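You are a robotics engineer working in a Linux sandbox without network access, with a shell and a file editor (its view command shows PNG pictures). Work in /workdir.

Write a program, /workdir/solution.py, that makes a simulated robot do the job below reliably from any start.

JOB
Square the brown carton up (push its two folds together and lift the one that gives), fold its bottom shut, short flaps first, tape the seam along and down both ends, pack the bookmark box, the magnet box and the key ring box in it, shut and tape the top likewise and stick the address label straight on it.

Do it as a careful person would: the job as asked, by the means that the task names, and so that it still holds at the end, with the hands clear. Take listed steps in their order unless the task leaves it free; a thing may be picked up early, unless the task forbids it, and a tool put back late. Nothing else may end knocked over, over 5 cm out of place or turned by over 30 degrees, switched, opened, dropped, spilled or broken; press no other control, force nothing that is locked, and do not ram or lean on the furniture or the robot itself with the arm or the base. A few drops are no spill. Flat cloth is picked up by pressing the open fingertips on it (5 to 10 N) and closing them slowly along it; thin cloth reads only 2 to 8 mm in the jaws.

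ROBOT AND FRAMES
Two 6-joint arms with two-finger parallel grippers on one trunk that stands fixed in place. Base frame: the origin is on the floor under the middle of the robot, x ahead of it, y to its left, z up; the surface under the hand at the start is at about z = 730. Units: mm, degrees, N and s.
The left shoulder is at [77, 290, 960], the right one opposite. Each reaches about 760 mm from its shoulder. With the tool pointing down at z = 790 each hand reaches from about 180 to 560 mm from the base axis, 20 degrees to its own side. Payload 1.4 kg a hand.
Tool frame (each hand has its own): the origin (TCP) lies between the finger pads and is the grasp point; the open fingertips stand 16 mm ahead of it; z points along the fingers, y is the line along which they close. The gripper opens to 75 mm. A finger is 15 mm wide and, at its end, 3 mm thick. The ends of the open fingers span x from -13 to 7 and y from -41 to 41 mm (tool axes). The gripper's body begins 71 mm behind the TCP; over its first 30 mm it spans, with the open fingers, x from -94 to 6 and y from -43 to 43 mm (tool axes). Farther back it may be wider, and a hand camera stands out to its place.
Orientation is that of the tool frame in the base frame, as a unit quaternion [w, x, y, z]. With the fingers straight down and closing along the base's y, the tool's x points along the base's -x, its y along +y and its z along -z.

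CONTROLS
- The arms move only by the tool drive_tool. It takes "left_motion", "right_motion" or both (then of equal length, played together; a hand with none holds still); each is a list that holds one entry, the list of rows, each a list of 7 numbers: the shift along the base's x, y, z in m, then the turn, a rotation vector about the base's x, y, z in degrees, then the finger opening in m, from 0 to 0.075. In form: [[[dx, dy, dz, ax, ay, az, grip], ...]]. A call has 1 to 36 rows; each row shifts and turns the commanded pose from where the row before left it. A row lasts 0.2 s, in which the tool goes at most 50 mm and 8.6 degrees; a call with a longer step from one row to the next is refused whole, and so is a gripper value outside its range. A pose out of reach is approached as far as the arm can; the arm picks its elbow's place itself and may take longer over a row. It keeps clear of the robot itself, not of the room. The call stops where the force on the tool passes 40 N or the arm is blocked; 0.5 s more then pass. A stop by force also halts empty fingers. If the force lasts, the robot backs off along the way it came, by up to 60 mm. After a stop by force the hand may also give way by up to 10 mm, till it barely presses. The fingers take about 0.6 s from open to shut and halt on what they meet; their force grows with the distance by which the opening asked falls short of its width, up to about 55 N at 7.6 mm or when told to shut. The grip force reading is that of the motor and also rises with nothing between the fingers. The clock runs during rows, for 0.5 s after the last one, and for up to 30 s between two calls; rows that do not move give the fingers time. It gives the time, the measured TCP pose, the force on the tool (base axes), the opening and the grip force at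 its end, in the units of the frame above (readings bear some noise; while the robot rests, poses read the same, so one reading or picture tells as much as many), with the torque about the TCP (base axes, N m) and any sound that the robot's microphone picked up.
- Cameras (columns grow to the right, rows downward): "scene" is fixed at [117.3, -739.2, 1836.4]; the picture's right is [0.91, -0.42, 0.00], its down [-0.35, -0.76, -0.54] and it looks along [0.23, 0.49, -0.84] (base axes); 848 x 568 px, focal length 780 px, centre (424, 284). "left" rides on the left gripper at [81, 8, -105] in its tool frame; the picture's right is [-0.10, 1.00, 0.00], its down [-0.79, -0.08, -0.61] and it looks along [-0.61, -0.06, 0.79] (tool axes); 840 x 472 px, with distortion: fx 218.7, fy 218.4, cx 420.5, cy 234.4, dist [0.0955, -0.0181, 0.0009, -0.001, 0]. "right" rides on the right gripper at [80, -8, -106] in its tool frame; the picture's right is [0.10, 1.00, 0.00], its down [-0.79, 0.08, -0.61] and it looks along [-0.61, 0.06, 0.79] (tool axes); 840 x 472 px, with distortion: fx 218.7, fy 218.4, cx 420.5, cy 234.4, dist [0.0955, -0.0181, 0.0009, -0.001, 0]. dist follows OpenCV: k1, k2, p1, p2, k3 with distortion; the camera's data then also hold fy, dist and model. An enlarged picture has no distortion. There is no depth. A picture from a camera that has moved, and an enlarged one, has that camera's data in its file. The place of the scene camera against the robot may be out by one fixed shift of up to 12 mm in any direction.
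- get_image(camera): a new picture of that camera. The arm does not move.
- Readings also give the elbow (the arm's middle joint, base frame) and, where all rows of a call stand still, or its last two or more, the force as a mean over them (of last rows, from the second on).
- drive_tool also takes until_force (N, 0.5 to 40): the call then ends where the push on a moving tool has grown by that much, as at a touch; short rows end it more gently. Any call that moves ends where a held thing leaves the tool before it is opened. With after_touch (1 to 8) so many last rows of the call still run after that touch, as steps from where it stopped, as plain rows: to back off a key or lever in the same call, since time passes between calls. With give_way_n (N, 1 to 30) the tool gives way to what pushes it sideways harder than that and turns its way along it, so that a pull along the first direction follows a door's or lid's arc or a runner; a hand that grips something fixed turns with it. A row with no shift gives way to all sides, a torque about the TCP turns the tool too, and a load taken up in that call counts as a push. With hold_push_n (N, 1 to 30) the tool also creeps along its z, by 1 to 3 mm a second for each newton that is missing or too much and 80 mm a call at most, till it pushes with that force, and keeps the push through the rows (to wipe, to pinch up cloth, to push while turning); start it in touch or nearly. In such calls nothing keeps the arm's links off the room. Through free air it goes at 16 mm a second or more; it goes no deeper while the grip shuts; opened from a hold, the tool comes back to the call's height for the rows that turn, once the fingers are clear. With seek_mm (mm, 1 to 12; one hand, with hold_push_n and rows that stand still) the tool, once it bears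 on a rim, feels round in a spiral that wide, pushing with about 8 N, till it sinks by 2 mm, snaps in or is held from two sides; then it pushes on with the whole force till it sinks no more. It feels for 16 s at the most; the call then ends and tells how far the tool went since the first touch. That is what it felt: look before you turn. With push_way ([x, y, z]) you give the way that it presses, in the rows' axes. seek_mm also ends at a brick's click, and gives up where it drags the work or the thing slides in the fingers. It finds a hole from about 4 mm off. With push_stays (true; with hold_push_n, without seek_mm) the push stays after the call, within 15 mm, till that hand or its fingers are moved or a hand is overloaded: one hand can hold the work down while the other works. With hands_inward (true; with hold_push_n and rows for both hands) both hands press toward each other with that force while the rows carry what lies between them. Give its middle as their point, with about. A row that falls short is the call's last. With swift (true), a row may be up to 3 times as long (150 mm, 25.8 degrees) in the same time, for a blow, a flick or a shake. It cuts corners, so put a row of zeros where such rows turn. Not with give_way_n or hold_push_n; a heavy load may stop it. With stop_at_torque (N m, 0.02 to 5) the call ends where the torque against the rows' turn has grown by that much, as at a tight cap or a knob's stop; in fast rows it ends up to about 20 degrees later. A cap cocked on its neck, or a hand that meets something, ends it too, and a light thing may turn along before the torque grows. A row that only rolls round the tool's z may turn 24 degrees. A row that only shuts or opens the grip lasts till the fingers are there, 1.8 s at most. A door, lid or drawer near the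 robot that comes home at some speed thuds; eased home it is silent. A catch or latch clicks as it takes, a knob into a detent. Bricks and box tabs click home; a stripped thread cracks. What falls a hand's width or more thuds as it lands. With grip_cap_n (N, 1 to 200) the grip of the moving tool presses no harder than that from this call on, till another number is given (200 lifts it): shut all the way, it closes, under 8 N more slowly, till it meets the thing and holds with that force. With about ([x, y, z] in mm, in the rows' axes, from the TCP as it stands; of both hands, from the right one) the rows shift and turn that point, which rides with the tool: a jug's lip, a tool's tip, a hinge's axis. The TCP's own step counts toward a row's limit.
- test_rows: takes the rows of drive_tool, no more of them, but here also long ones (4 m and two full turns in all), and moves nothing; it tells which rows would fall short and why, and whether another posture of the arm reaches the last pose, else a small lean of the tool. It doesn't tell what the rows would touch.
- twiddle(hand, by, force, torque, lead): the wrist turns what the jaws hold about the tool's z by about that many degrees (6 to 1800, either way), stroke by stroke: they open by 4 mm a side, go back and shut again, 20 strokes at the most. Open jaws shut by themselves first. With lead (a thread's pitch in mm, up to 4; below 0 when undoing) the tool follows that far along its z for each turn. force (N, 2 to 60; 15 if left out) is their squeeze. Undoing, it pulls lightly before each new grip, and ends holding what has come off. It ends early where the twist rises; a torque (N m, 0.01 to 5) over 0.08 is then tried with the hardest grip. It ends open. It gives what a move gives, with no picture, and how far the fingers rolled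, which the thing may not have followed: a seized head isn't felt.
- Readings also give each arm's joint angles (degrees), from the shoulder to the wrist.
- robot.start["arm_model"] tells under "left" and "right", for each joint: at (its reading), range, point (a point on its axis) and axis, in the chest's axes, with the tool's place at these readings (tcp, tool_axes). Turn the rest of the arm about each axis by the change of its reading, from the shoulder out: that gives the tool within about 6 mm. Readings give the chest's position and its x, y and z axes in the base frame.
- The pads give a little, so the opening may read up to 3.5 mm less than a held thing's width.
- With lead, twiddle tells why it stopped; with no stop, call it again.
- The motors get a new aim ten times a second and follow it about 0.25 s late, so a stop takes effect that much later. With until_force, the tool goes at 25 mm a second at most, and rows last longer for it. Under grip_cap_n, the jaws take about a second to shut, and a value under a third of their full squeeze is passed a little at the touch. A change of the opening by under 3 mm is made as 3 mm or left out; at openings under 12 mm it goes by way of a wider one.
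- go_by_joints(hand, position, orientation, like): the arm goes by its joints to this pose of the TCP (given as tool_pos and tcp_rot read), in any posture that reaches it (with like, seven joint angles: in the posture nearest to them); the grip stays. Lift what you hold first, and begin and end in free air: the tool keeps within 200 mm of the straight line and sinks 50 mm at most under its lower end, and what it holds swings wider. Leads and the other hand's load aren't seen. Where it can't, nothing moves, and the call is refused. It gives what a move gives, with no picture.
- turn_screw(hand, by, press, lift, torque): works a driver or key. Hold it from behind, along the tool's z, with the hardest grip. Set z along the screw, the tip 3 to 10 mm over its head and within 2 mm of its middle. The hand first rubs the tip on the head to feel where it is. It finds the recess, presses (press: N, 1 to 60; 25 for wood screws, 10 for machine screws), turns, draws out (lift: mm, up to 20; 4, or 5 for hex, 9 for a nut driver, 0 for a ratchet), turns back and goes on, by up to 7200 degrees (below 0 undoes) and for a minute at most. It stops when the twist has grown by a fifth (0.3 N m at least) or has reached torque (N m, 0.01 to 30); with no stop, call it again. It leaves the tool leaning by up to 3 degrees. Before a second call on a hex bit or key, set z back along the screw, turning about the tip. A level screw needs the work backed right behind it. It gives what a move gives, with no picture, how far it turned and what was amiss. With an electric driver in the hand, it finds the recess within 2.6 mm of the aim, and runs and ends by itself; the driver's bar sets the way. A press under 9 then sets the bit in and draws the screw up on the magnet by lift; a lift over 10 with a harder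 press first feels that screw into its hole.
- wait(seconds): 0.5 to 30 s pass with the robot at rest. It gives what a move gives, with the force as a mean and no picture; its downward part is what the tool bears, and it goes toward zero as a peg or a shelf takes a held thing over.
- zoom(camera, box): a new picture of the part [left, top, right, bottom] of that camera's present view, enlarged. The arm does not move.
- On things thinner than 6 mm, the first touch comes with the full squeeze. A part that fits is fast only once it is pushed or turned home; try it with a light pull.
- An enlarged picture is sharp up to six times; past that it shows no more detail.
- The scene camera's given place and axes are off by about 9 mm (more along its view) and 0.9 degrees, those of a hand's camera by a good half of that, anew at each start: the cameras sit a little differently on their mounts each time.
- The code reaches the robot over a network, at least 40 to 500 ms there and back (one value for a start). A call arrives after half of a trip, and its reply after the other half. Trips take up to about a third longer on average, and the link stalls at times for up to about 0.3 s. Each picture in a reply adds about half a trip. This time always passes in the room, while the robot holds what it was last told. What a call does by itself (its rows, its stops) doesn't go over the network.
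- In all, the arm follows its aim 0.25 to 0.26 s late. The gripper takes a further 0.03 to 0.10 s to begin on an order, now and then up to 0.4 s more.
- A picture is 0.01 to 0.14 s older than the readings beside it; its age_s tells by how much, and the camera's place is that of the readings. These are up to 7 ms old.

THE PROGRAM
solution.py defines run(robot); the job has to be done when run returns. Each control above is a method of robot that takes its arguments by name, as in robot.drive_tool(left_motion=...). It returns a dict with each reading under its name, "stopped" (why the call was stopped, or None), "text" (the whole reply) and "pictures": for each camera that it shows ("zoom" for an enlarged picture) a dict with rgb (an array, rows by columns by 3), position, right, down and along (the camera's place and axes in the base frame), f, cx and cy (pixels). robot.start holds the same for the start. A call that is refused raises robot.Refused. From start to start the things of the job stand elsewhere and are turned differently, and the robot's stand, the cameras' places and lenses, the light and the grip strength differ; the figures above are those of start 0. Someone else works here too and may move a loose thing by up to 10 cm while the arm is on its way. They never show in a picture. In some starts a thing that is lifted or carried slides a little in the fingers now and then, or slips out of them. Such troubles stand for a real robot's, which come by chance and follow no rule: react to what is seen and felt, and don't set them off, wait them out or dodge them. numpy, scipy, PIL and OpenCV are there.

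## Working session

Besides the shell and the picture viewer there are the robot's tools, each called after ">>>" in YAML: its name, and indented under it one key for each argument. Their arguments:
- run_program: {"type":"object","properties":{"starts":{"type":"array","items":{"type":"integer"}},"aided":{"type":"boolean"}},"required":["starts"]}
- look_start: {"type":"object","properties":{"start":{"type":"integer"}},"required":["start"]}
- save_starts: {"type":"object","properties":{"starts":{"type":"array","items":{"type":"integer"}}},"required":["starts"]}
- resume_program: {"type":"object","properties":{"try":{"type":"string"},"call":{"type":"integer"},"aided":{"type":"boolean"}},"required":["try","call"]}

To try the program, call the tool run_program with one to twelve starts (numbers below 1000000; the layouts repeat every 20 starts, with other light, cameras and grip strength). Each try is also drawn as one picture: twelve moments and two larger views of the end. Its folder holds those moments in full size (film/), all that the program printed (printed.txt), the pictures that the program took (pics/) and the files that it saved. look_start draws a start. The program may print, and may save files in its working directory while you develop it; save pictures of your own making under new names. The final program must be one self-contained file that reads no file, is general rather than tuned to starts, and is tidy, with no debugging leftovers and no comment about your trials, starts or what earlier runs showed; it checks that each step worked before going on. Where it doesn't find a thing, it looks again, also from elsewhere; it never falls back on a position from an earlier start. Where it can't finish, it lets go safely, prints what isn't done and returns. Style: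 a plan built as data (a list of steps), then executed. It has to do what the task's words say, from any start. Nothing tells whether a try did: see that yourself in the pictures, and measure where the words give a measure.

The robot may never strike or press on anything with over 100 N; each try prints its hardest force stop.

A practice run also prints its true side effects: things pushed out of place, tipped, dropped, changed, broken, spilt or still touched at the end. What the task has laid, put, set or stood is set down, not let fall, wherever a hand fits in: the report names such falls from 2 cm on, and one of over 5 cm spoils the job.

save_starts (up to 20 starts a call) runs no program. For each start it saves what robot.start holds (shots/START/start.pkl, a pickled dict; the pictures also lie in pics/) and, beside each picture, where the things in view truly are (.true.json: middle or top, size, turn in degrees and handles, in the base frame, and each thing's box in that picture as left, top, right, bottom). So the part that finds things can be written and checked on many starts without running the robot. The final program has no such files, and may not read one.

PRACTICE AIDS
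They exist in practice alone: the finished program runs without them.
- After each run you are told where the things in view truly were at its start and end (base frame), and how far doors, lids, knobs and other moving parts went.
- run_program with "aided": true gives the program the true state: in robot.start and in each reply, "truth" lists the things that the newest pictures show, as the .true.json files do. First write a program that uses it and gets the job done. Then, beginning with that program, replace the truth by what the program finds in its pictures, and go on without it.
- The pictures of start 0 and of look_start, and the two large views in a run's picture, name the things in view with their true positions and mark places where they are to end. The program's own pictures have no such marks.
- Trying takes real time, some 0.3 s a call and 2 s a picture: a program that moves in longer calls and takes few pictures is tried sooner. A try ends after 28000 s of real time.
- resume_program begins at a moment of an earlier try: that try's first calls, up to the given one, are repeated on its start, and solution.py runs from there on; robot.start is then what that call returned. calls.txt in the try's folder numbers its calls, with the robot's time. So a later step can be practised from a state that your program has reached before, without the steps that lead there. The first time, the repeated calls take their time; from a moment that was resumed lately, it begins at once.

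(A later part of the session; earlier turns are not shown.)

>>> run_program:
  starts: [600,601,602,603,604,605,606,607]

```text
start 600: the program ran to its end; ended at 1615 s after 927 calls; force stops 0; side effects: none; picture: runs/117_start600/film.png
truly, at the start (base frame, mm): brown carton middle [374.0, -142.0, 732.0], turned -74.0 degrees; bookmark box middle [524.0, 173.0, 742.0], turned 14.0 degrees; brown carton inside top [332.0, -154.0, 813.0], turned -74.0 degrees; magnet box middle [499.0, 50.0, 746.0], turned -18.0 degrees; key ring box middle [341.0, 78.0, 744.0], turned -61.0 degrees; address label middle [680.0, 113.0, 805.0], turned -113.0 degrees; brown carton left bottom flap middle [282.0, -136.0, 738.0], turned to 0.0 degrees (shut 90.0, open 0.0); chipboard gift tag middle [340.0, 640.0, 761.0], turned -7.0 degrees; brown carton front bottom flap middle [287.0, -167.0, 732.0], turned to 0.0 degrees (shut 90.0, open 0.0); brown carton left wall middle [366.0, -113.0, 738.0], turned to 2.0 degrees (shut 90.0, open 0.0); brown carton left top flap middle [450.0, -89.0, 738.0], turned to 0.0 degrees (shut 90.0, open 0.0); kitchen scale tare button middle [365.0, 724.0, 779.0], slid to -0.0 (shut 0.0, open 2.0); brown carton front top flap middle [462.0, -116.0, 732.0], turned to 0.0 degrees (shut 90.0, open 0.0); brown carton back bottom flap middle [330.0, -320.0, 741.0], turned to 0.0 degrees (shut 90.0, open 0.0); chipboard gift tag middle [170.0, 640.0, 761.0], turned 6.0 degrees; brown carton back wall middle [418.0, -295.0, 741.0], turned to 178.0 degrees (shut 90.0, open 0.0)
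truly, at the end (base frame, mm): brown carton middle [480.0, -28.0, 782.0], turned -37.0 degrees; address label middle [463.0, -68.0, 835.0], turned -127.0 degrees
truly, parts that move: brown carton left bottom flap turns from 90 (shut) to 0 (open) degrees: 0 at the start, -0.2 to 133.7 on the way, 89.7 at the end; brown carton front bottom flap turns from 90 (shut) to 0 (open) degrees: 0 at the start, -1.5 to 90.3 on the way, 90 at the end; brown carton left wall turns from 90 (shut) to 0 (open) degrees: 2 at the start, 2 to 130.8 on the way, 89.7 at the end; brown carton left top flap turns from 90 (shut) to 0 (open) degrees: 0 at the start, -1.2 to 133 on the way, 90 at the end; kitchen scale tare button slides from 0 (shut) to 2 (open) mm: -0 at the start, -0 to -0 on the way, -0 at the end; brown carton front top flap turns from 90 (shut) to 0 (open) degrees: 0 at the start, -0.6 to 90.3 on the way, 90.3 at the end; brown carton back bottom flap turns from 90 (shut) to 0 (open) degrees: 0 at the start, -6 to 90.3 on the way, 90 at the end; brown carton back wall turns from 90 (shut) to 0 (open) degrees: 178 at the start, 49.2 to 178 on the way, 90.3 at the end
The carton is packed, taped shut and labelled.

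start 601: the program ran to its end; ended at 1454 s after 852 calls; force stops 0; side effects: none; picture: runs/117_start601/film.png
truly, at the start (base frame, mm): brown carton middle [322.0, -190.0, 732.0], turned -129.0 degrees; bookmark box middle [321.0, 203.0, 742.0], turned 0.0 degrees; brown carton inside top [287.0, -163.0, 813.0], turned -129.0 degrees; magnet box middle [349.0, 119.0, 746.0], turned -173.0 degrees; key ring box middle [222.0, 60.0, 744.0], turned 163.0 degrees; address label middle [516.0, 87.0, 805.0], turned -108.0 degrees; chipboard gift tag middle [190.0, 590.0, 761.0], turned -7.0 degrees; brown carton left wall middle [341.0, -167.0, 738.0], turned to 2.0 degrees (shut 90.0, open 0.0); brown carton left bottom flap middle [272.0, -112.0, 738.0], turned to 0.0 degrees (shut 90.0, open 0.0); brown carton front bottom flap middle [250.0, -133.0, 732.0], turned to 0.0 degrees (shut 90.0, open 0.0); brown carton left top flap middle [409.0, -222.0, 738.0], turned to 0.0 degrees (shut 90.0, open 0.0); brown carton front top flap middle [393.0, -248.0, 732.0], turned to 0.0 degrees (shut 90.0, open 0.0); kitchen scale tare button middle [215.0, 674.0, 779.0], slid to -0.0 (shut 0.0, open 2.0); brown carton back wall middle [222.0, -315.0, 741.0], turned to 178.0 degrees (shut 90.0, open 0.0); brown carton back bottom flap middle [151.0, -258.0, 741.0], turned to 0.0 degrees (shut 90.0, open 0.0); brown carton right wall middle [203.0, -339.0, 735.0], turned to 2.0 degrees (shut 90.0, open 0.0)
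truly, at the end (base frame, mm): brown carton middle [417.0, -157.0, 782.0], turned -64.0 degrees; address label middle [378.0, -181.0, 835.0], turned -155.0 degrees; teal tape gun middle [362.0, -614.0, 759.0], turned 12.0 degrees; brown carton right top flap middle [375.0, -261.0, 829.0], turned to 90.0 degrees (shut 90.0, open 0.0); brown carton back top flap middle [309.0, -217.0, 833.0], turned to 90.2 degrees (shut 90.0, open 0.0); brown carton back wall middle [273.0, -235.0, 782.0], turned to 92.2 degrees (shut 90.0, open 0.0); brown carton right wall middle [394.0, -297.0, 782.0], turned to 87.8 degrees (shut 90.0, open 0.0); brown carton front top flap middle [381.0, -175.0, 833.0], turned to 90.3 degrees (shut 90.0, open 0.0); brown carton left top flap middle [315.0, -132.0, 829.0], turned to 90.0 degrees (shut 90.0, open 0.0)
truly, parts that move: brown carton left wall turns from 90 (shut) to 0 (open) degrees: 2 at the start, 2 to 132.1 on the way, 87.8 at the end; brown carton left bottom flap turns from 90 (shut) to 0 (open) degrees: 0 at the start, -0.4 to 133.7 on the way, 89.7 at the end; brown carton front bottom flap turns from 90 (shut) to 0 (open) degrees: 0 at the start, -0.4 to 90.3 on the way, 90 at the end; brown carton left top flap turns from 90 (shut) to 0 (open) degrees: 0 at the start, -1.5 to 132.2 on the way, 90 at the end; brown carton front top flap turns from 90 (shut) to 0 (open) degrees: 0 at the start, -3.5 to 90.3 on the way, 90.3 at the end; kitchen scale tare button slides from 0 (shut) to 2 (open) mm: -0 at the start, -0 to -0 on the way, -0 at the end; brown carton back wall turns from 90 (shut) to 0 (open) degrees: 178 at the start, 47.9 to 178 on the way, 92.2 at the end; brown carton back bottom flap turns from 90 (shut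) to 0 (open) degrees: 0 at the start, -9.8 to 90.3 on the way, 90 at the end
Trying to set it square: the carton does not stay square.
Trying to pack the magnet box: stopped in row 6 (right hand): the held thing left the tool.
The carton is packed, taped shut and labelled.

start 602: the program ran to its end; ended at 1572 s after 844 calls; force stops 7, the hardest at 53 N; side effects: none; picture: runs/117_start602/film.png
truly, at the start (base frame, mm): brown carton middle [471.0, -127.0, 732.0], turned -101.0 degrees; bookmark box middle [405.0, 201.0, 742.0], turned -27.0 degrees; brown carton inside top [427.0, -119.0, 813.0], turned -101.0 degrees; magnet box middle [498.0, 89.0, 746.0], turned 7.0 degrees; key ring box middle [310.0, 8.0, 744.0], turned -177.0 degrees; address label middle [671.0, 44.0, 805.0], turned -61.0 degrees; brown carton back bottom flap middle [352.0, -267.0, 741.0], turned to 0.0 degrees (shut 90.0, open 0.0); brown carton right bottom flap middle [350.0, -298.0, 735.0], turned to -0.0 degrees (shut 90.0, open 0.0); brown carton back wall middle [441.0, -284.0, 741.0], turned to 178.0 degrees (shut 90.0, open 0.0); brown carton front bottom flap middle [381.0, -110.0, 732.0], turned to 0.0 degrees (shut 90.0, open 0.0); brown carton left bottom flap middle [391.0, -81.0, 738.0], turned to 0.0 degrees (shut 90.0, open 0.0); brown carton right wall middle [436.0, -314.0, 735.0], turned to 2.0 degrees (shut 90.0, open 0.0); brown carton left wall middle [477.0, -97.0, 738.0], turned to 2.0 degrees (shut 90.0, open 0.0); brown carton back top flap middle [531.0, -301.0, 741.0], turned to 0.0 degrees (shut 90.0, open 0.0); brown carton right top flap middle [522.0, -330.0, 735.0], turned to -0.0 degrees (shut 90.0, open 0.0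); brown carton front top flap middle [561.0, -144.0, 732.0], turned to 0.0 degrees (shut 90.0, open 0.0)
truly, at the end (base frame, mm): brown carton middle [450.0, -58.0, 782.0], turned -90.0 degrees; bookmark box middle [335.0, -55.0, 749.0], turned 88.0 degrees; key ring box middle [408.0, 1.0, 751.0], turned -89.0 degrees; address label middle [671.0, 44.0, 805.0], turned -61.0 degrees; teal tape gun middle [457.0, -602.0, 759.0], turned 35.0 degrees; brown carton right top flap middle [368.0, -172.0, 870.0], turned to 1.5 degrees (shut 90.0, open 0.0); brown carton right wall middle [368.0, -173.0, 782.0], turned to 87.7 degrees (shut 90.0, open 0.0)
truly, parts that move: brown carton back bottom flap turns from 90 (shut) to 0 (open) degrees: 0 at the start, -9.9 to 90.3 on the way, 90 at the end; brown carton right bottom flap turns from 90 (shut) to 0 (open) degrees: -0 at the start, -0.2 to 136.8 on the way, 89.7 at the end; brown carton back wall turns from 90 (shut) to 0 (open) degrees: 178 at the start, 49.2 to 178 on the way, 92.3 at the end; brown carton front bottom flap turns from 90 (shut) to 0 (open) degrees: 0 at the start, -1.5 to 90.3 on the way, 90 at the end; brown carton left bottom flap turns from 90 (shut) to 0 (open) degrees: 0 at the start, -0.4 to 136.3 on the way, 89.7 at the end; brown carton right wall turns from 90 (shut) to 0 (open) degrees: 2 at the start, 2 to 130.8 on the way, 87.7 at the end; brown carton left wall turns from 90 (shut) to 0 (open) degrees: 2 at the start, 2 to 130.8 on the way, 87.7 at the end; brown carton back top flap turns from 90 (shut) to 0 (open) degrees: 0 at the start, -7 to 20.3 on the way, 6.4 at the end
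e magnet box on its way into the carton.
Trying to pack the key ring box: right hand out of reach, approached as far as the arm can: row 1 (row 1: the arm would meet the robot's body.
Trying to bring the carton before the robot: right hand out of reach, approached as far as the arm can: row 9 (row 9: the arm would meet the robot's body.
Trying to bring the carton before the robot: right hand out of reach, approached as far as the arm can: row 1 (row 1: the arm would meet the robot's body.
Backing off: right hand out of reach, approached as far as the arm can: row 4 (row 4: the arm would meet the robot's body.
Trying to bring the carton before the robot: right hand out of reach, approached as far as the arm can: row 6 (row 6: the arm would meet the robot's body.
Trying to bring the carton before the robot: right hand out of reach, approached as far as the arm can: row 1 (row 1: the arm would meet the robot's body.
Backing off: right hand out of reach, approached as far as the arm can: row 3 (row 3: the arm would meet the robot's body.
Trying to bring the carton before the robot: right hand out of reach, approached as far as the arm can: row 1 (row 1: the arm would meet the robot's body.
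Trying to fold the top's short flaps: stopped in row 3 (right hand): the force on the tool passed its limit at 52 N (the readings are from after the stop).
Trying to fold the top's short flaps: stopped in row 3 (right hand): the force on the tool passed its limit at 49 N (the readings are from after the stop).
Trying to fold the top's short flaps: stopped in row 3 (right hand): the force on the tool passed its limit at 52 N (the readings are from after the stop).
Trying to fold the top's short flaps: stopped in row 3 (right hand): the force on the tool passed its limit at 53 N (the readings are from after the stop).
Trying to fold the top's short flaps: stopped in row 3 (right hand): the force on the tool passed its limit at 53 N (the readings are from after the stop).
Trying to fold the top's short flaps: the carton gives way instead of its flaps.
Trying to fold the top's short flaps: the carton gives way instead of its flaps.
Trying to fold the top's short flaps: stopped in row 3 (left hand): the force on the tool passed its limit at 50 N (the readings are from after the stop).
Not done: fold the top's short flaps; fold the top's long flaps; tape the top; check the top's tape; stick the label on; press it down; check the label; put the tape gun back; take the hands clear.

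start 603: the program ran to its end; ended at 1446 s after 829 calls; force stops 0; side effects: none; picture: runs/117_start603/film.png
truly, at the start (base frame, mm): brown carton middle [402.0, -186.0, 732.0], turned -97.0 degrees; bookmark box middle [434.0, 128.0, 742.0], turned 64.0 degrees; brown carton inside top [358.0, -180.0, 813.0], turned -97.0 degrees; magnet box middle [391.0, -8.0, 746.0], turned 178.0 degrees; key ring box middle [268.0, 52.0, 744.0], turned 111.0 degrees; address label middle [547.0, 83.0, 805.0], turned -87.0 degrees; brown carton front bottom flap middle [312.0, -175.0, 732.0], turned to 0.0 degrees (shut 90.0, open 0.0); brown carton left bottom flap middle [319.0, -145.0, 738.0], turned to 0.0 degrees (shut 90.0, open 0.0); brown carton back bottom flap middle [292.0, -333.0, 741.0], turned to 0.0 degrees (shut 90.0, open 0.0); brown carton left wall middle [406.0, -156.0, 738.0], turned to 2.0 degrees (shut 90.0, open 0.0); chipboard gift tag middle [240.0, 590.0, 761.0], turned -7.0 degrees; brown carton back wall middle [383.0, -345.0, 741.0], turned to 178.0 degrees (shut 90.0, open 0.0); brown carton right bottom flap middle [292.0, -364.0, 735.0], turned to -0.0 degrees (shut 90.0, open 0.0); brown carton left top flap middle [493.0, -167.0, 738.0], turned to 0.0 degrees (shut 90.0, open 0.0); brown carton front top flap middle [493.0, -197.0, 732.0], turned to 0.0 degrees (shut 90.0, open 0.0); brown carton back top flap middle [474.0, -356.0, 741.0], turned to 0.0 degrees (shut 90.0, open 0.0)
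truly, at the end (base frame, mm): brown carton middle [459.0, -62.0, 782.0], turned -48.0 degrees; address label middle [429.0, -93.0, 835.0], turned -138.0 degrees; chipboard gift tag middle [240.0, 590.0, 761.0], turned -7.0 degrees; teal tape gun middle [353.0, -543.0, 759.0], turned 26.0 degrees; kitchen scale middle [210.0, 760.0, 769.0], turned 0.0 degrees; brown carton back wall middle [341.0, -175.0, 782.0], turned to 91.6 degrees (shut 90.0, open 0.0); brown carton back top flap middle [371.0, -148.0, 833.0], turned to 90.2 degrees (shut 90.0, open 0.0)
truly, parts that move: brown carton front bottom flap turns from 90 (shut) to 0 (open) degrees: 0 at the start, -0.3 to 90.3 on the way, 90 at the end; brown carton left bottom flap turns from 90 (shut) to 0 (open) degrees: 0 at the start, -0.4 to 133 on the way, 89.7 at the end; brown carton back bottom flap turns from 90 (shut) to 0 (open) degrees: 0 at the start, -9.1 to 90.3 on the way, 90 at the end; brown carton left wall turns from 90 (shut) to 0 (open) degrees: 2 at the start, 2 to 131.7 on the way, 88.4 at the end; brown carton back wall turns from 90 (shut) to 0 (open) degrees: 178 at the start, 48.3 to 178 on the way, 91.6 at the end; brown carton right bottom flap turns from 90 (shut) to 0 (open) degrees: -0 at the start, -0.8 to 137.7 on the way, 89.7 at the end; brown carton left top flap turns from 90 (shut) to 0 (open) degrees: 0 at the start, -0.4 to 135.7 on the way, 90 at the end; brown carton front top flap turns from 90 (shut) to 0 (open) degrees: 0 at the start, -0.8 to 90.3 on the way, 90.3 at the end
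About to set the boxes aside: the magnet box has moved.
The carton is packed, taped shut and labelled.

start 604: the program ran to its end; ended at 1343 s after 813 calls; force stops 0; side effects: none; picture: runs/117_start604/film.png
truly, at the start (base frame, mm): brown carton middle [379.0, -208.0, 732.0], turned -102.0 degrees; bookmark box middle [258.0, 106.0, 742.0], turned -116.0 degrees; brown carton inside top [336.0, -199.0, 813.0], turned -102.0 degrees; magnet box middle [443.0, 44.0, 746.0], turned 67.0 degrees; key ring box middle [224.0, -41.0, 744.0], turned 67.0 degrees; address label middle [553.0, 64.0, 805.0], turned -77.0 degrees; chipboard gift tag middle [240.0, 540.0, 761.0], turned -7.0 degrees; brown carton left bottom flap middle [300.0, -161.0, 738.0], turned to 0.0 degrees (shut 90.0, open 0.0); brown carton front bottom flap middle [290.0, -189.0, 732.0], turned to 0.0 degrees (shut 90.0, open 0.0); brown carton left wall middle [386.0, -179.0, 738.0], turned to 2.0 degrees (shut 90.0, open 0.0); brown carton back bottom flap middle [256.0, -345.0, 741.0], turned to 0.0 degrees (shut 90.0, open 0.0); brown carton back wall middle [345.0, -365.0, 741.0], turned to 178.0 degrees (shut 90.0, open 0.0); kitchen scale tare button middle [265.0, 624.0, 779.0], slid to -0.0 (shut 0.0, open 2.0); brown carton right bottom flap middle [254.0, -376.0, 735.0], turned to -0.0 degrees (shut 90.0, open 0.0); brown carton right wall middle [339.0, -394.0, 735.0], turned to 2.0 degrees (shut 90.0, open 0.0); brown carton left top flap middle [471.0, -197.0, 738.0], turned to 0.0 degrees (shut 90.0, open 0.0)
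truly, at the end (base frame, mm): brown carton middle [459.0, -90.0, 782.0], turned -51.0 degrees; address label middle [430.0, -124.0, 835.0], turned -140.0 degrees; teal tape gun middle [348.0, -661.0, 759.0], turned 19.0 degrees; rubber stamp middle [-60.0, 535.0, 797.0], turned 0.0 degrees; ink pad middle [-50.0, 670.0, 768.0], turned 90.0 degrees; brown carton back wall middle [336.0, -199.0, 782.0], turned to 92.3 degrees (shut 90.0, open 0.0); brown carton back top flap middle [367.0, -173.0, 833.0], turned to 90.2 degrees (shut 90.0, open 0.0); brown carton right top flap middle [441.0, -200.0, 829.0], turned to 90.0 degrees (shut 90.0, open 0.0)
truly, parts that move: brown carton left bottom flap turns from 90 (shut) to 0 (open) degrees: 0 at the start, -0.1 to 135.9 on the way, 89.7 at the end; brown carton front bottom flap turns from 90 (shut) to 0 (open) degrees: 0 at the start, 0 to 90.3 on the way, 90 at the end; brown carton left wall turns from 90 (shut) to 0 (open) degrees: 2 at the start, 2 to 131.5 on the way, 87.7 at the end; brown carton back bottom flap turns from 90 (shut) to 0 (open) degrees: 0 at the start, -8.9 to 90.3 on the way, 90 at the end; brown carton back wall turns from 90 (shut) to 0 (open) degrees: 178 at the start, 48.5 to 178 on the way, 92.3 at the end; kitchen scale tare button slides from 0 (shut) to 2 (open) mm: -0 at the start, -0 to -0 on the way, -0 at the end; brown carton right bottom flap turns from 90 (shut) to 0 (open) degrees: -0 at the start, -0 to 139.3 on the way, 89.7 at the end; brown carton right wall turns from 90 (shut) to 0 (open) degrees: 2 at the start, 2 to 131.5 on the way, 87.7 at the end
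About to set the boxes aside: the magnet box has moved.
About to fold the bottom's long flaps: the carton has moved.
About to fold the bottom's long flaps: the carton has moved.
The carton is packed, taped shut and labelled.

start 605: the program ran to its end; ended at 1596 s after 760 calls; force stops 0; side effects: none; picture: runs/117_start605/film.png
truly, at the start (base frame, mm): brown carton middle [334.0, -268.0, 732.0], turned -97.0 degrees; bookmark box middle [234.0, -16.0, 742.0], turned 101.0 degrees; brown carton inside top [290.0, -263.0, 813.0], turned -97.0 degrees; magnet box middle [324.0, -22.0, 746.0], turned 102.0 degrees; key ring box middle [281.0, 121.0, 744.0], turned 172.0 degrees; address label middle [431.0, 93.0, 805.0], turned -87.0 degrees; brown carton back wall middle [313.0, -427.0, 741.0], turned to 178.0 degrees (shut 90.0, open 0.0); brown carton back top flap middle [404.0, -439.0, 741.0], turned to 0.0 degrees (shut 90.0, open 0.0); brown carton back bottom flap middle [223.0, -415.0, 741.0], turned to 0.0 degrees (shut 90.0, open 0.0); brown carton left wall middle [338.0, -239.0, 738.0], turned to 2.0 degrees (shut 90.0, open 0.0); brown carton front top flap middle [425.0, -280.0, 732.0], turned to 0.0 degrees (shut 90.0, open 0.0); label feeder middle [457.0, 94.0, 767.0], turned -87.0 degrees; brown carton front bottom flap middle [243.0, -257.0, 732.0], turned to 0.0 degrees (shut 90.0, open 0.0); brown carton left top flap middle [425.0, -250.0, 738.0], turned to 0.0 degrees (shut 90.0, open 0.0); brown carton left bottom flap middle [251.0, -227.0, 738.0], turned to 0.0 degrees (shut 90.0, open 0.0); teal tape gun middle [365.0, -651.0, 759.0], turned 3.0 degrees
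truly, at the end (base frame, mm): brown carton middle [453.0, -115.0, 782.0], turned -53.0 degrees; address label middle [422.0, -143.0, 836.0], turned -142.0 degrees; chipboard gift tag middle [240.0, 540.0, 761.0], turned -7.0 degrees; chipboard gift tag middle [70.0, 540.0, 761.0], turned 6.0 degrees; kitchen scale middle [210.0, 710.0, 769.0], turned 0.0 degrees; rubber stamp middle [-60.0, 535.0, 797.0], turned 0.0 degrees; teal tape gun middle [369.0, -654.0, 759.0], turned 2.0 degrees; ink pad middle [-50.0, 670.0, 768.0], turned 90.0 degrees; brown carton back wall middle [323.0, -214.0, 782.0], turned to 90.8 degrees (shut 90.0, open 0.0); brown carton back top flap middle [355.0, -190.0, 833.0], turned to 90.2 degrees (shut 90.0, open 0.0); brown carton right top flap middle [430.0, -222.0, 829.0], turned to 90.0 degrees (shut 90.0, open 0.0); brown carton right wall middle [454.0, -254.0, 782.0], turned to 89.2 degrees (shut 90.0, open 0.0)
truly, parts that move: brown carton back wall turns from 90 (shut) to 0 (open) degrees: 178 at the start, 48.1 to 178 on the way, 90.8 at the end; brown carton back top flap turns from 90 (shut) to 0 (open) degrees: 0 at the start, -7.1 to 90.3 on the way, 90.2 at the end; brown carton back bottom flap turns from 90 (shut) to 0 (open) degrees: 0 at the start, -7.5 to 90.3 on the way, 90 at the end; brown carton left wall turns from 90 (shut) to 0 (open) degrees: 2 at the start, 2 to 131.9 on the way, 89.2 at the end; brown carton front top flap turns from 90 (shut) to 0 (open) degrees: 0 at the start, -1.5 to 90.3 on the way, 90.3 at the end; brown carton front bottom flap turns from 90 (shut) to 0 (open) degrees: 0 at the start, -0.4 to 90.3 on the way, 90 at the end; brown carton left top flap turns from 90 (shut) to 0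 (open) degrees: 0 at the start, -0.7 to 132.4 on the way, 90 at the end; brown carton left bottom flap turns from 90 (shut) to 0 (open) degrees: 0 at the start, -0.2 to 133.2 on the way, 89.7 at the end
About to square the carton up: the carton has moved.
The carton is packed, taped shut and labelled.

start 606: the program ran to its end; ended at 1449 s after 830 calls; force stops 0; side effects: none; picture: runs/117_start606/film.png
truly, at the start (base frame, mm): brown carton middle [291.0, -191.0, 732.0], turned -95.0 degrees; bookmark box middle [311.0, 157.0, 742.0], turned -92.0 degrees; brown carton inside top [246.0, -187.0, 813.0], turned -95.0 degrees; magnet box middle [414.0, 61.0, 746.0], turned -60.0 degrees; key ring box middle [244.0, 4.0, 744.0], turned 1.0 degrees; address label middle [529.0, 66.0, 805.0], turned -96.0 degrees; brown carton left top flap middle [381.0, -169.0, 738.0], turned to 0.0 degrees (shut 90.0, open 0.0); brown carton left wall middle [294.0, -161.0, 738.0], turned to 2.0 degrees (shut 90.0, open 0.0); brown carton front top flap middle [382.0, -200.0, 732.0], turned to 0.0 degrees (shut 90.0, open 0.0); brown carton left bottom flap middle [207.0, -153.0, 738.0], turned to 0.0 degrees (shut 90.0, open 0.0); brown carton front bottom flap middle [200.0, -183.0, 732.0], turned to 0.0 degrees (shut 90.0, open 0.0); brown carton back top flap middle [367.0, -359.0, 741.0], turned to 0.0 degrees (shut 90.0, open 0.0); brown carton back wall middle [276.0, -350.0, 741.0], turned to 178.0 degrees (shut 90.0, open 0.0); brown carton right top flap middle [360.0, -388.0, 735.0], turned to -0.0 degrees (shut 90.0, open 0.0); brown carton right wall middle [273.0, -381.0, 735.0], turned to 2.0 degrees (shut 90.0, open 0.0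); brown carton back bottom flap middle [185.0, -342.0, 741.0], turned to 0.0 degrees (shut 90.0, open 0.0)
truly, at the end (base frame, mm): brown carton middle [459.0, -82.0, 782.0], turned -49.0 degrees; address label middle [430.0, -115.0, 835.0], turned -140.0 degrees; ink pad middle [-50.0, 720.0, 768.0], turned 90.0 degrees; teal tape gun middle [476.0, -602.0, 759.0], turned 3.0 degrees; brown carton back wall middle [339.0, -194.0, 782.0], turned to 91.7 degrees (shut 90.0, open 0.0); brown carton back top flap middle [369.0, -167.0, 833.0], turned to 90.2 degrees (shut 90.0, open 0.0); brown carton right top flap middle [445.0, -192.0, 829.0], turned to 90.0 degrees (shut 90.0, open 0.0)
truly, parts that move: brown carton left top flap turns from 90 (shut) to 0 (open) degrees: 0 at the start, -0.4 to 132.9 on the way, 90 at the end; brown carton left wall turns from 90 (shut) to 0 (open) degrees: 2 at the start, 2 to 130.8 on the way, 88.3 at the end; brown carton front top flap turns from 90 (shut) to 0 (open) degrees: 0 at the start, -1.1 to 90.3 on the way, 90.3 at the end; brown carton left bottom flap turns from 90 (shut) to 0 (open) degrees: 0 at the start, 0 to 134.8 on the way, 89.7 at the end; brown carton front bottom flap turns from 90 (shut) to 0 (open) degrees: 0 at the start, -1.5 to 90.3 on the way, 90.2 at the end; brown carton back top flap turns from 90 (shut) to 0 (open) degrees: 0 at the start, -8.5 to 90.3 on the way, 90.2 at the end; brown carton back wall turns from 90 (shut) to 0 (open) degrees: 178 at the start, 49.2 to 178 on the way, 91.7 at the end; brown carton right top flap turns from 90 (shut) to 0 (open) degrees: -0 at the start, -0.6 to 136.6 on the way, 90 at the end
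About to square the carton up: the carton has moved.
About to square the carton up: the carton has moved.
About to square the carton up: the carton has moved.
About to square the carton up: the carton has moved.
About to square the carton up: the carton has moved.
About to square the carton up: the carton has moved.
About to square the carton up: the carton has moved.
About to square the carton up: the carton has moved.
The carton is packed, taped shut and labelled.

start 607: the program ran to its end; ended at 1356 s after 797 calls; force stops 0; side effects: none; picture: runs/117_start607/film.png
truly, at the start (base frame, mm): brown carton middle [443.0, -89.0, 732.0], turned -87.0 degrees; bookmark box middle [459.0, 279.0, 742.0], turned 51.0 degrees; brown carton inside top [399.0, -92.0, 813.0], turned -87.0 degrees; magnet box middle [523.0, 127.0, 746.0], turned 24.0 degrees; key ring box middle [373.0, 126.0, 744.0], turned -145.0 degrees; address label middle [695.0, 114.0, 805.0], turned -94.0 degrees; brown carton front bottom flap middle [352.0, -94.0, 732.0], turned to 0.0 degrees (shut 90.0, open 0.0); brown carton left bottom flap middle [354.0, -64.0, 738.0], turned to 0.0 degrees (shut 90.0, open 0.0); brown carton back bottom flap middle [361.0, -254.0, 741.0], turned to 0.0 degrees (shut 90.0, open 0.0); brown carton right bottom flap middle [367.0, -284.0, 735.0], turned to -0.0 degrees (shut 90.0, open 0.0); brown carton left wall middle [441.0, -59.0, 738.0], turned to 2.0 degrees (shut 90.0, open 0.0); brown carton back wall middle [452.0, -249.0, 741.0], turned to 178.0 degrees (shut 90.0, open 0.0); brown carton right wall middle [454.0, -279.0, 735.0], turned to 2.0 degrees (shut 90.0, open 0.0); brown carton left top flap middle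 [529.0, -54.0, 738.0], turned to 0.0 degrees (shut 90.0, open 0.0); brown carton front top flap middle [534.0, -84.0, 732.0], turned to 0.0 degrees (shut 90.0, open 0.0); brown carton back top flap middle [544.0, -243.0, 741.0], turned to 0.0 degrees (shut 90.0, open 0.0)
truly, at the end (base frame, mm): brown carton middle [484.0, -31.0, 782.0], turned -43.0 degrees; address label middle [456.0, -76.0, 835.0], turned -133.0 degrees; teal tape gun middle [448.0, -503.0, 759.0], turned 3.0 degrees; ink pad middle [50.0, 820.0, 768.0], turned 90.0 degrees
truly, parts that move: brown carton front bottom flap turns from 90 (shut) to 0 (open) degrees: 0 at the start, -1.5 to 90.3 on the way, 90 at the end; brown carton left bottom flap turns from 90 (shut) to 0 (open) degrees: 0 at the start, -0.8 to 135.5 on the way, 89.7 at the end; brown carton back bottom flap turns from 90 (shut) to 0 (open) degrees: 0 at the start, -10.3 to 90.3 on the way, 90 at the end; brown carton right bottom flap turns from 90 (shut) to 0 (open) degrees: -0 at the start, -0 to 137.4 on the way, 89.7 at the end; brown carton left wall turns from 90 (shut) to 0 (open) degrees: 2 at the start, 2 to 131.6 on the way, 87.6 at the end; brown carton back wall turns from 90 (shut) to 0 (open) degrees: 178 at the start, 48.4 to 178 on the way, 92.4 at the end; brown carton right wall turns from 90 (shut) to 0 (open) degrees: 2 at the start, 2 to 131.6 on the way, 87.6 at the end; brown carton left top flap turns from 90 (shut) to 0 (open) degrees: 0 at the start, -0.2 to 135.1 on the way, 90 at the end
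Trying to pack the bookmark box: stopped in row 6 (left hand): the held thing left the tool.
Trying to pack the bookmark box: stopped in row 11 (right hand): the held thing left the tool.
The carton is packed, taped shut and labelled.
```

```bash
cd /workdir/runs/117_start602; cut -c1-260 printed.txt; ls pics | wc -l; grep -n -i "stopp\|reach" calls.txt | cut -c1-220 | head -40; head -3 calls.txt | cut -c1-300
```

```text
Trying to stand it on its bottom: stopped in row 5 (left hand): the held thing left the tool.
Trying to pack the bookmark box: right hand out of reach, approached as far as the arm can: row 2 (row 2: the arm would meet the robot's body.
Trying to pack the bookmark box: stopped in row 8 (right hand): the force on the tool passed its limit at 48 N (the readings are from after the stop).
About to pack the magnet box: the magnet box has moved.
Trying to pack the magnet box: something stopped the magnet box on its way into the carton.
Trying to pack the key ring box: right hand out of reach, approached as far as the arm can: row 1 (row 1: the arm would meet the robot's body.
Trying to bring the carton before the robot: right hand out of reach, approached as far as the arm can: row 9 (row 9: the arm would meet the robot's body.
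Trying to bring the carton before the robot: right hand out of reach, approached as far as the arm can: row 1 (row 1: the arm would meet the robot's body.
Backing off: right hand out of reach, approached as far as the arm can: row 4 (row 4: the arm would meet the robot's body.
Trying to bring the carton before the robot: right hand out of reach, approached as far as the arm can: row 6 (row 6: the arm would meet the robot's body.
Trying to bring the carton before the robot: right hand out of reach, approached as far as the arm can: row 1 (row 1: the arm would meet the robot's body.
Backing off: right hand out of reach, approached as far as the arm can: row 3 (row 3: the arm would meet the robot's body.
Trying to bring the carton before the robot: right hand out of reach, approached as far as the arm can: row 1 (row 1: the arm would meet the robot's body.
Trying to fold the top's short flaps: stopped in row 3 (right hand): the force on the tool passed its limit at 52 N (the readings are from after the stop).
Trying to fold the top's short flaps: stopped in row 3 (right hand): the force on the tool passed its limit at 49 N (the readings are from after the stop).
Trying to fold the top's short flaps: stopped in row 3 (right hand): the force on the tool passed its limit at 52 N (the readings are from after the stop).
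Trying to fold the top's short flaps: stopped in row 3 (right hand): the force on the tool passed its limit at 53 N (the readings are from after the stop).
Trying to fold the top's short flaps: stopped in row 3 (right hand): the force on the tool passed its limit at 53 N (the readings are from after the stop).
Trying to fold the top's short flaps: the carton gives way instead of its flaps.
Trying to fold the top's short flaps: the carton gives way instead of its flaps.
Trying to fold the top's short flaps: stopped in row 3 (left hand): the force on the tool passed its limit at 50 N (the readings are from after the stop).
Not done: fold the top's short flaps; fold the top's long flaps; tape the top; check the top's tape; stick the label on; press it down; check the label; put the tape gun back; take the hands clear.
342
1 3.1 s drive_tool
2 5.8 s drive_tool
3 10.9 s drive_tool
```

View /workdir/runs/117_start602/film.png

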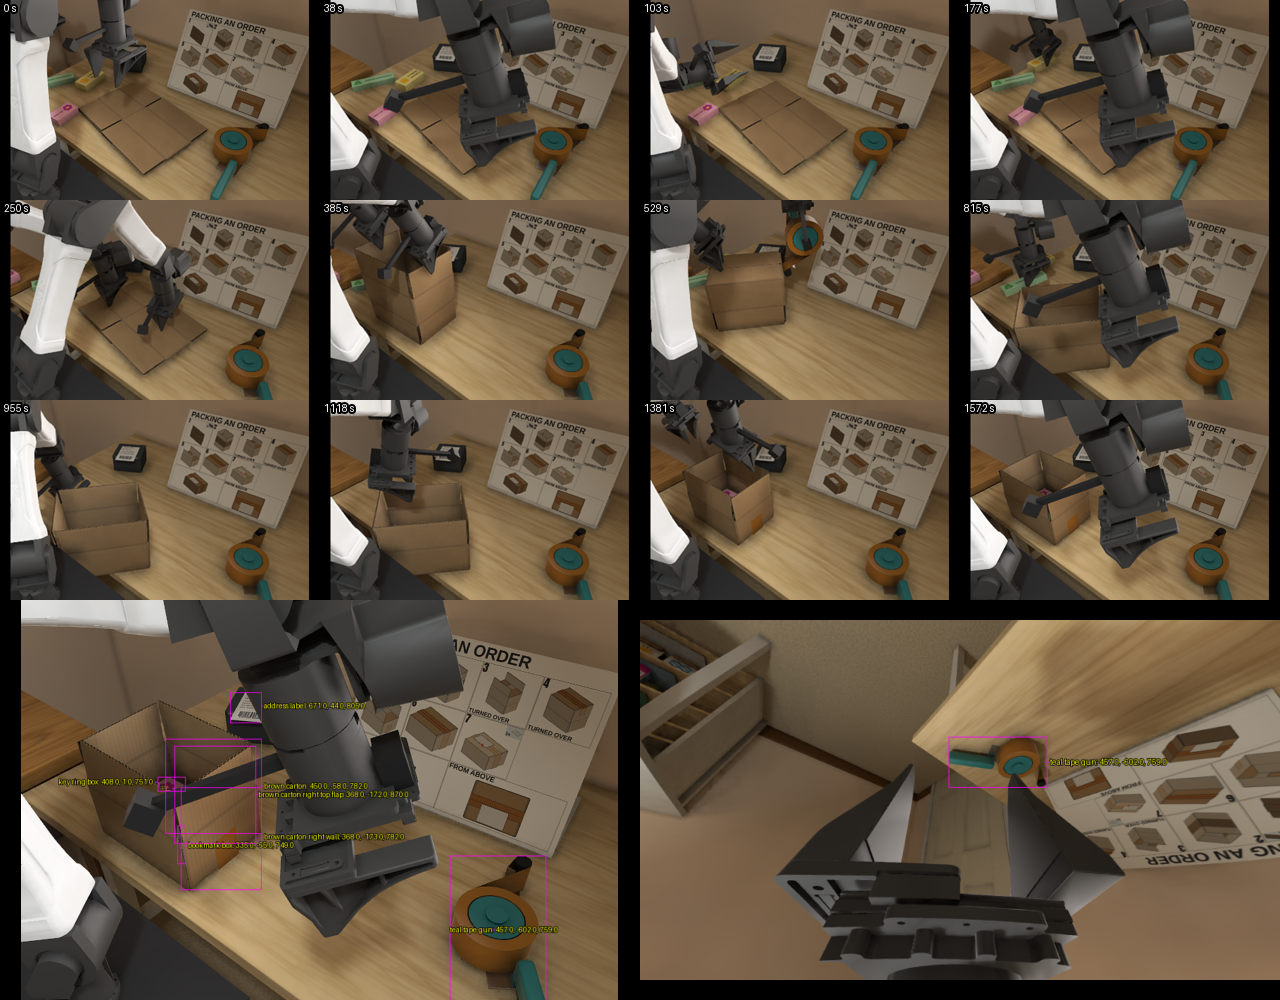

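```bash
cd /workdir/fin; cat l_pack.py
```

```text
# ---------------------------------------------------------------- packing

Berth = namedtuple("Berth", "across along end lean")
Berth.__doc__ = """A box's place on the carton's floor, the end of the carton that the fingers point to, and
their lean across it, which keeps the wrist off the far flap."""
BERTHS = {"bookmark box": Berth(-33, 0, 1, 0), "magnet box": Berth(38, -45, -1, 14), "key ring box": Berth(38, 58, 1, 14)}
CARTON_FLOOR = -47


def packing_grasp(name, box):
    """The box is held off its middle, so that the gripper stays in the middle of the carton."""
    berth = BERTHS[name]
    return Grasp(15, 22 - berth.along * berth.end, 0, 0, box.size[2] - 23)


def berthed(carton, name, size, up=0):
    """A box in its berth; or, leaning, above it and nearer the carton's middle."""
    berth = BERTHS[name]
    across, lean = berth.across * np.interp(up, (40, 100), (1, 0.5)), berth.lean * (up > 0)
    height = CARTON_FLOOR + size[2] / 2 + size[1] / 2 * abs(cos_sin(lean)[1]) + up
    return Box(carton.at(across, berth.along, height), carton.rotation @ ry(-lean) @ rz(90 * berth.end), size)


def lies_in(carton, box):
    across, along, height = (box.centre - carton.centre) @ carton.rotation
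    return carton.upright and abs(across) < 75 and abs(along) < 105 and height < 35


def facing_right_hand(box):
    """The box, seen so that its x points away from the right shoulder."""
    return box.facing(heading(box.centre - SHOULDER[RIGHT]))


def handing_ease(job, name, box, floor):
    box = facing_right_hand(box)
    least = grasp_ease(job, RIGHT, name, box, packing_grasp(name, box), floor)
    return min(least, job.rig.ease([{RIGHT: box_aim(box, packing_grasp(name, box)).up(130)}], [name], floor))


def berthing_ease(job, name, carton, floor):
    box = job.things[name]
    moments = [{RIGHT: box_aim(berthed(carton, name, box.size, up), packing_grasp(name, box))} for up in (3, 100, 200)]
    return job.rig.ease(moments, [CARTON, name], floor)


def set_for_packing(job, name):
    """Takes the carton back to where a box can be put in, if it has strayed."""
    def score(stand, floor):
        least = berthing_ease(job, name, stand, floor)
        return min(least, carton_ease(job, [over_shorts(stand), short_pinch(stand)], [stand], floor))

    if berthing_ease(job, name, job.carton, 0) <= 0:
        carry(job, choose((stand.turned_about() for stand in packing_stands(job.carton)), score, "pack the carton"))


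def lower_into_carton(job, name):
    """Takes the box that the right hand holds down into its berth, lets go of it and comes out again."""
    rig, arm = job.rig, job.rig[RIGHT]

    def over(up, grip=0.0):
        return {RIGHT: held.aim_for(berthed(job.carton, name, held.size, up), grip)}

    held = arm.cargo
    job.approach(CARTON, over(200), SIDES)
    job.sight_load(RIGHT, [RIGHT], ("pitch", "turn"))
    held = arm.cargo
    rig.move(over(200))
    rig.settle(RIGHT)
    if not rig.move(over(100), over(40), speed=5, touch=8):
        rig.settle(RIGHT)
        rig.move(over(3), speed=4, touch=6)
    height = arm.here().tcp[2] - over(1)[RIGHT].tcp[2]
    way_out = [up for up in (40, 100, 190) if up > height] or [200]
    if height > 36:
        rig.move(*map(over, way_out), speed=14)
        raise Trouble(f"something stopped the {name} on its way into the carton")
    job.leave(RIGHT, berthed(job.carton, name, held.size))
    opening = held.size[1] + 9
    rig.grip([RIGHT], opening)
    rig.move(*(over(up, opening) for up in way_out), speed=14, loose=True)


def pack(job, name):
    if not lies_in(job.carton, job.things[name]):
        set_for_packing(job, name)
        if handing_ease(job, name, job.things[name], 8) <= 8:
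            pass_on(job, RIGHT, name, lambda place, wanted: handing_ease(job, name, place, wanted) > wanted)
        job.park(LEFT)
        job.things[name] = facing_right_hand(job.things[name])
        pick_box(job, RIGHT, name, packing_grasp(name, job.things[name]))
        lower_into_carton(job, name)
    if not job.glance(name, [RIGHT], ["z", "pitch"], {"x": 14, "y": 14}):
        job.find(name, RIGHT)
    if not lies_in(job.carton, job.things[name]):
        raise Trouble(f"the {name} is not in the carton")
    del job.things[name]


def bring_before(job):
    """Sets the packed carton before the robot."""
    carry(job, folding_place(job))
```

```bash
cd /workdir/runs/117_start602; ls; ls pics | tail -8; cat pics/$(ls pics | grep json | tail -1); cd /workdir/dev; cat hook.py | head -150; ./bld stop=17
```

```text
calls.txt
film
film.png
pics
printed.txt
solution.py
889_left.json
889_left.png
890_right.json
890_right.png
895_left.json
895_left.png
896_right.json
896_right.png
{"position": [348.5, -294.2, 980.3], "right": [-0.9169, -0.0848, -0.39], "down": [-0.3588, 0.6025, 0.7129], "along": [0.1745, 0.7936, -0.5828], "f": 218.7, "cx": 420.5, "cy": 234.4, "fy": 218.4, "dist": [0.0955, -0.0181, 0.0009, -0.001, 0], "model": "radial", "age_s": 0.04}

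# ======================= DEV HOOKS =======================
import pickle, time, base64, zlib, traceback, copy, builtins, sys, types
np.set_printoptions(precision=1, suppress=True, linewidth=200)
_log = open('log.txt', 'w')
def log(*a): builtins.print(*a, file=_log, flush=True)
class Spy:
    def __init__(s, rb):
        s.rb, s.start, s.Refused, s.n, s.truth, s.r, s.pics = rb, rb.start, rb.Refused, 0, {}, rb.start, 0
        s.note(rb.start)
    def note(s, r):
        for t in r.get('truth', []): s.truth[t['name'].replace('brown carton ', '')] = t
    def __getattr__(s, name):
        def call(**k):
            r = getattr(s.rb, name)(**k); s.n += 1; s.note(r)
            if name in ('get_image', 'zoom'): s.pics += 1; return r
            s.r = r
            extra = [(l if 'out of reach' in l else l.split(';')[0][:110]) for l in r['text'].split('\n') if l and not l.startswith(('stops so far', 'left_', 'right_', 'time_s', 'chest', 'left joints', 'right joints'))]
            f = sys._getframe(1); names = []
            while f:
                if f.f_code.co_name not in ('send', '<lambda>', 'run', '<module>', 'follow') and 'solution' in f.f_code.co_filename: names.append(f'{f.f_code.co_name}:{f.f_lineno}' if f.f_code.co_name not in ('move', 'travel', 'grip', 'settle', 'feel_down') else f.f_code.co_name[0])
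                f = f.f_back
            hs = [h for h in HANDS if h + '_motion' in k]
            def true(h):
                q = vec(*r[h + '_joint angles'])[[0, 1, 3, 4, 5, 6]]; p, R = RIG[0][h].pose(q + RIG[0][h].model.error(q))
                if h == RIGHT and names[1:] and names[1].split(':')[0] in ('roll', 'climb'): c = RIG[0].things[CARTON]; return (p + R @ RIG[0][h].cargo.at(*GUN_ROLLER) - c.at(0, 0, 52.7)) @ c.rotation
                return p + R @ TIP
            def lag(h):
                if norm(r[h + '_contact_force']) < 7: return ''
                return ' d' + str(np.round(RIG[0][h].sent[0] + 1000 * np.sum(k[h + '_motion'][0], 0)[:3] - r[h + '_tool_pos']).astype(int).tolist())
            log(f'#{s.n}', '/'.join([n for n in names if len(n) > 1][:1] + [n for n in names if len(n) == 1][-1:]), *[f'{h[0].upper()}{true(h).round().astype(int).tolist()} F{np.round(r[h + "_contact_force"]).astype(int).tolist()} g{r[h + "_finger_gap"]:.0f}{lag(h)}'.replace(', ', ',') for h in hs], s.state(), *(['>>'] + extra if extra else []))
            return r
        return call
    def state(s):
        T = s.truth; f = lambda n: (f'{T[n]["now"]:.0f}' if n in T else '?')
        o = (f'c{np.round(s.carton()[0]).astype(int).tolist()}'.replace(', ', ',') + ' w' + f('left wall') if 'left wall' in T else '') + ''.join(' ' + e[0] + ':' + ','.join(f(f'{a} {e} flap') for a in ('left', 'right', 'front', 'back')) for e in ('bottom', 'top') if 'left wall' in T)
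        o = o.replace('-0,', '0,').replace('-0 ', '0 ')
        if o == getattr(s, 'last', None): return ''
        s.last = o; return o
    def carton(s):
        T = s.truth
        if 'right wall' in T: return ((vec(*T['left wall']['centre']) + T['right wall']['centre']) / 2,)
        return (vec(*T['left wall']['centre']),)
RIG = []; SPY = []; _views = open('views.pkl', 'wb')
_rig_init, _view_init = Rig.__init__, View.__init__
def _ri(self, robot): _rig_init(self, robot); RIG[:] = [self]
def _vi(self, rig, hand):
    _view_init(self, rig, hand); self.number = SPY[0].pics
    pickle.dump(dict({k: v for k, v in self.__dict__.items() if k not in ('rgb', 'free_range')}, truth=dict(SPY[0].truth), call=SPY[0].n), _views); _views.flush()
Rig.__init__, View.__init__ = _ri, _vi
class Pk(pickle.Pickler):
    def persistent_id(s, o):
        if isinstance(o, Spy): return 'robot'
        if isinstance(o, View): return 'view'
        if o is _Job: return 'class _Job'
        if isinstance(o, type) and globals().get(o.__name__) is o and o.__module__ not in ('builtins', 'numpy'): return 'class ' + o.__name__
class Un(pickle.Unpickler):
    def persistent_load(s, i): return SPY[0] if i == 'robot' else None if i == 'view' else globals()[i[6:]]
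def dump(o, name):
    with open(name, 'wb') as f: Pk(f).dump(o)
def undump(b):
    import io
    return Un(io.BytesIO(b)).load()
def upgrade(job):
    for k, v in dict(hold=None, labelled=False, fold_force=17, holding=False, sealed=False, loads={}, lost={}, might_be=[], crease_rise=-2.0).items(): job.__dict__.setdefault(k, v)
    job.lost = dict(job.lost)
    return job
_sight = Job.sight_load
def _sl(self, hand, cameras, *more):
    arm = self.rig[hand]; a = arm.cargo; name = self.loads[hand].name
    if not globals().get('DRY'): dump(self, f'load{SPY[0].pics + len(cameras):03d}.pkl')
    try: _sight(self, hand, cameras, *more)
    finally:
        b = arm.cargo; p = GUN_ROLLER if name == GUN else vec(0, 0, 0); T = SPY[0].truth if SPY[0] else {}
        log(f'  load {name.split()[0]} p{SPY[0] and SPY[0].pics} shift{(b.at(*p) - a.at(*p)).round(1).tolist()} turn{turn_of(a.rotation.T @ b.rotation).round(1).tolist()}', truth_error(name, b.carried(arm.here()), T))
Job.sight_load = _sl
def spy(robot): SPY[:] = [Spy(robot)]; return SPY[0]
_accept = Job.accept
def truth_error(name, thing, T):
    try:
        if name == CARTON:
            W = np.array([T[n + ' wall']['centre'] for n in ('left', 'right', 'back') if n + ' wall' in T], float)
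            M = np.array([thing.at(*thing.wall(s)[0]) for s in SIDES]); E = M[cdist(W, M).argmin(1)] - W
            return f'err{E.mean(0).round().astype(int).tolist()}~{np.abs(E - E.mean(0)).max():.0f} sh{thing.shear:.0f} fl{np.round(thing.flaps).astype(int).tolist()}'
        t = T[{GUN: 'teal tape gun', FEEDER: 'address label', LABEL: 'address label'}.get(name, name)]
        return f'err{(thing.centre - t["centre"]).round().astype(int).tolist()} {wrap(thing.yaw - t["yaw"], 0, 90):.1f}'
    except Exception as e: return '?'
def _acc(self, name, fit, *a):
    ok = _accept(self, name, fit, *a); t = fit.thing
    log(f'  see {name.split()[0]} p{SPY[0].pics} m{fit.match:.2f}/{fit.seen} {t.centre.round().astype(int).tolist()} y{t.yaw:.0f} {truth_error(name, t, SPY[0].truth)}'.replace(', ', ','), '' if ok else 'REJECTED')
    if not globals().get('DRY'): dump(dict(name=name, fit=fit, things=self.things, pics=SPY[0].pics, models={h: self.rig[h].model for h in HANDS}), f'fit{SPY[0].pics:03d}.pkl') if SPY[0].pics > 25 or RESUME else None
    return ok
Job.accept = _acc
RESUME = globals().get('RESUME'); STOP = globals().get('STOP', 999); TRIES = globals().get('DEV_TRIES', TRIES)
def print(*a): log('PRINT', *a)
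_attempt, _run, _Job = attempt, run, Job
def attempt(job, step):
    if job.rig.heard: log('HEARD', *job.rig.heard); job.rig.heard.clear()
    k = [id(s) for s in PLAN].index(id(step)); first = RESUME[0] if RESUME else 0
    if k < first or k > STOP: return True
    t = time.process_time(); log(f'== {k} {step.words}')
    try: ok = _attempt(job, step)
    except Exception: log(traceback.format_exc()[-900:]); raise
    log(f'== {k} {"done" if ok else "FAILED"} call {SPY[0].n + (RESUME[2] if RESUME else 0)} cpu {time.process_time() - t:.0f}')
    if ok: dump(job, f'state{k + 1:02d}_{SPY[0].n + (RESUME[2] if RESUME else 0)}.pkl')
    return ok
def run(robot):
    global Job
    robot = spy(robot)
    if RESUME:
        job = undump(zlib.decompress(base64.b64decode(RESUME[1]))); RIG[:] = [job.rig]; Job = lambda robot: job; upgrade(job)
        if globals().get('PATCH'): PATCH(job)
    _run(robot)
```

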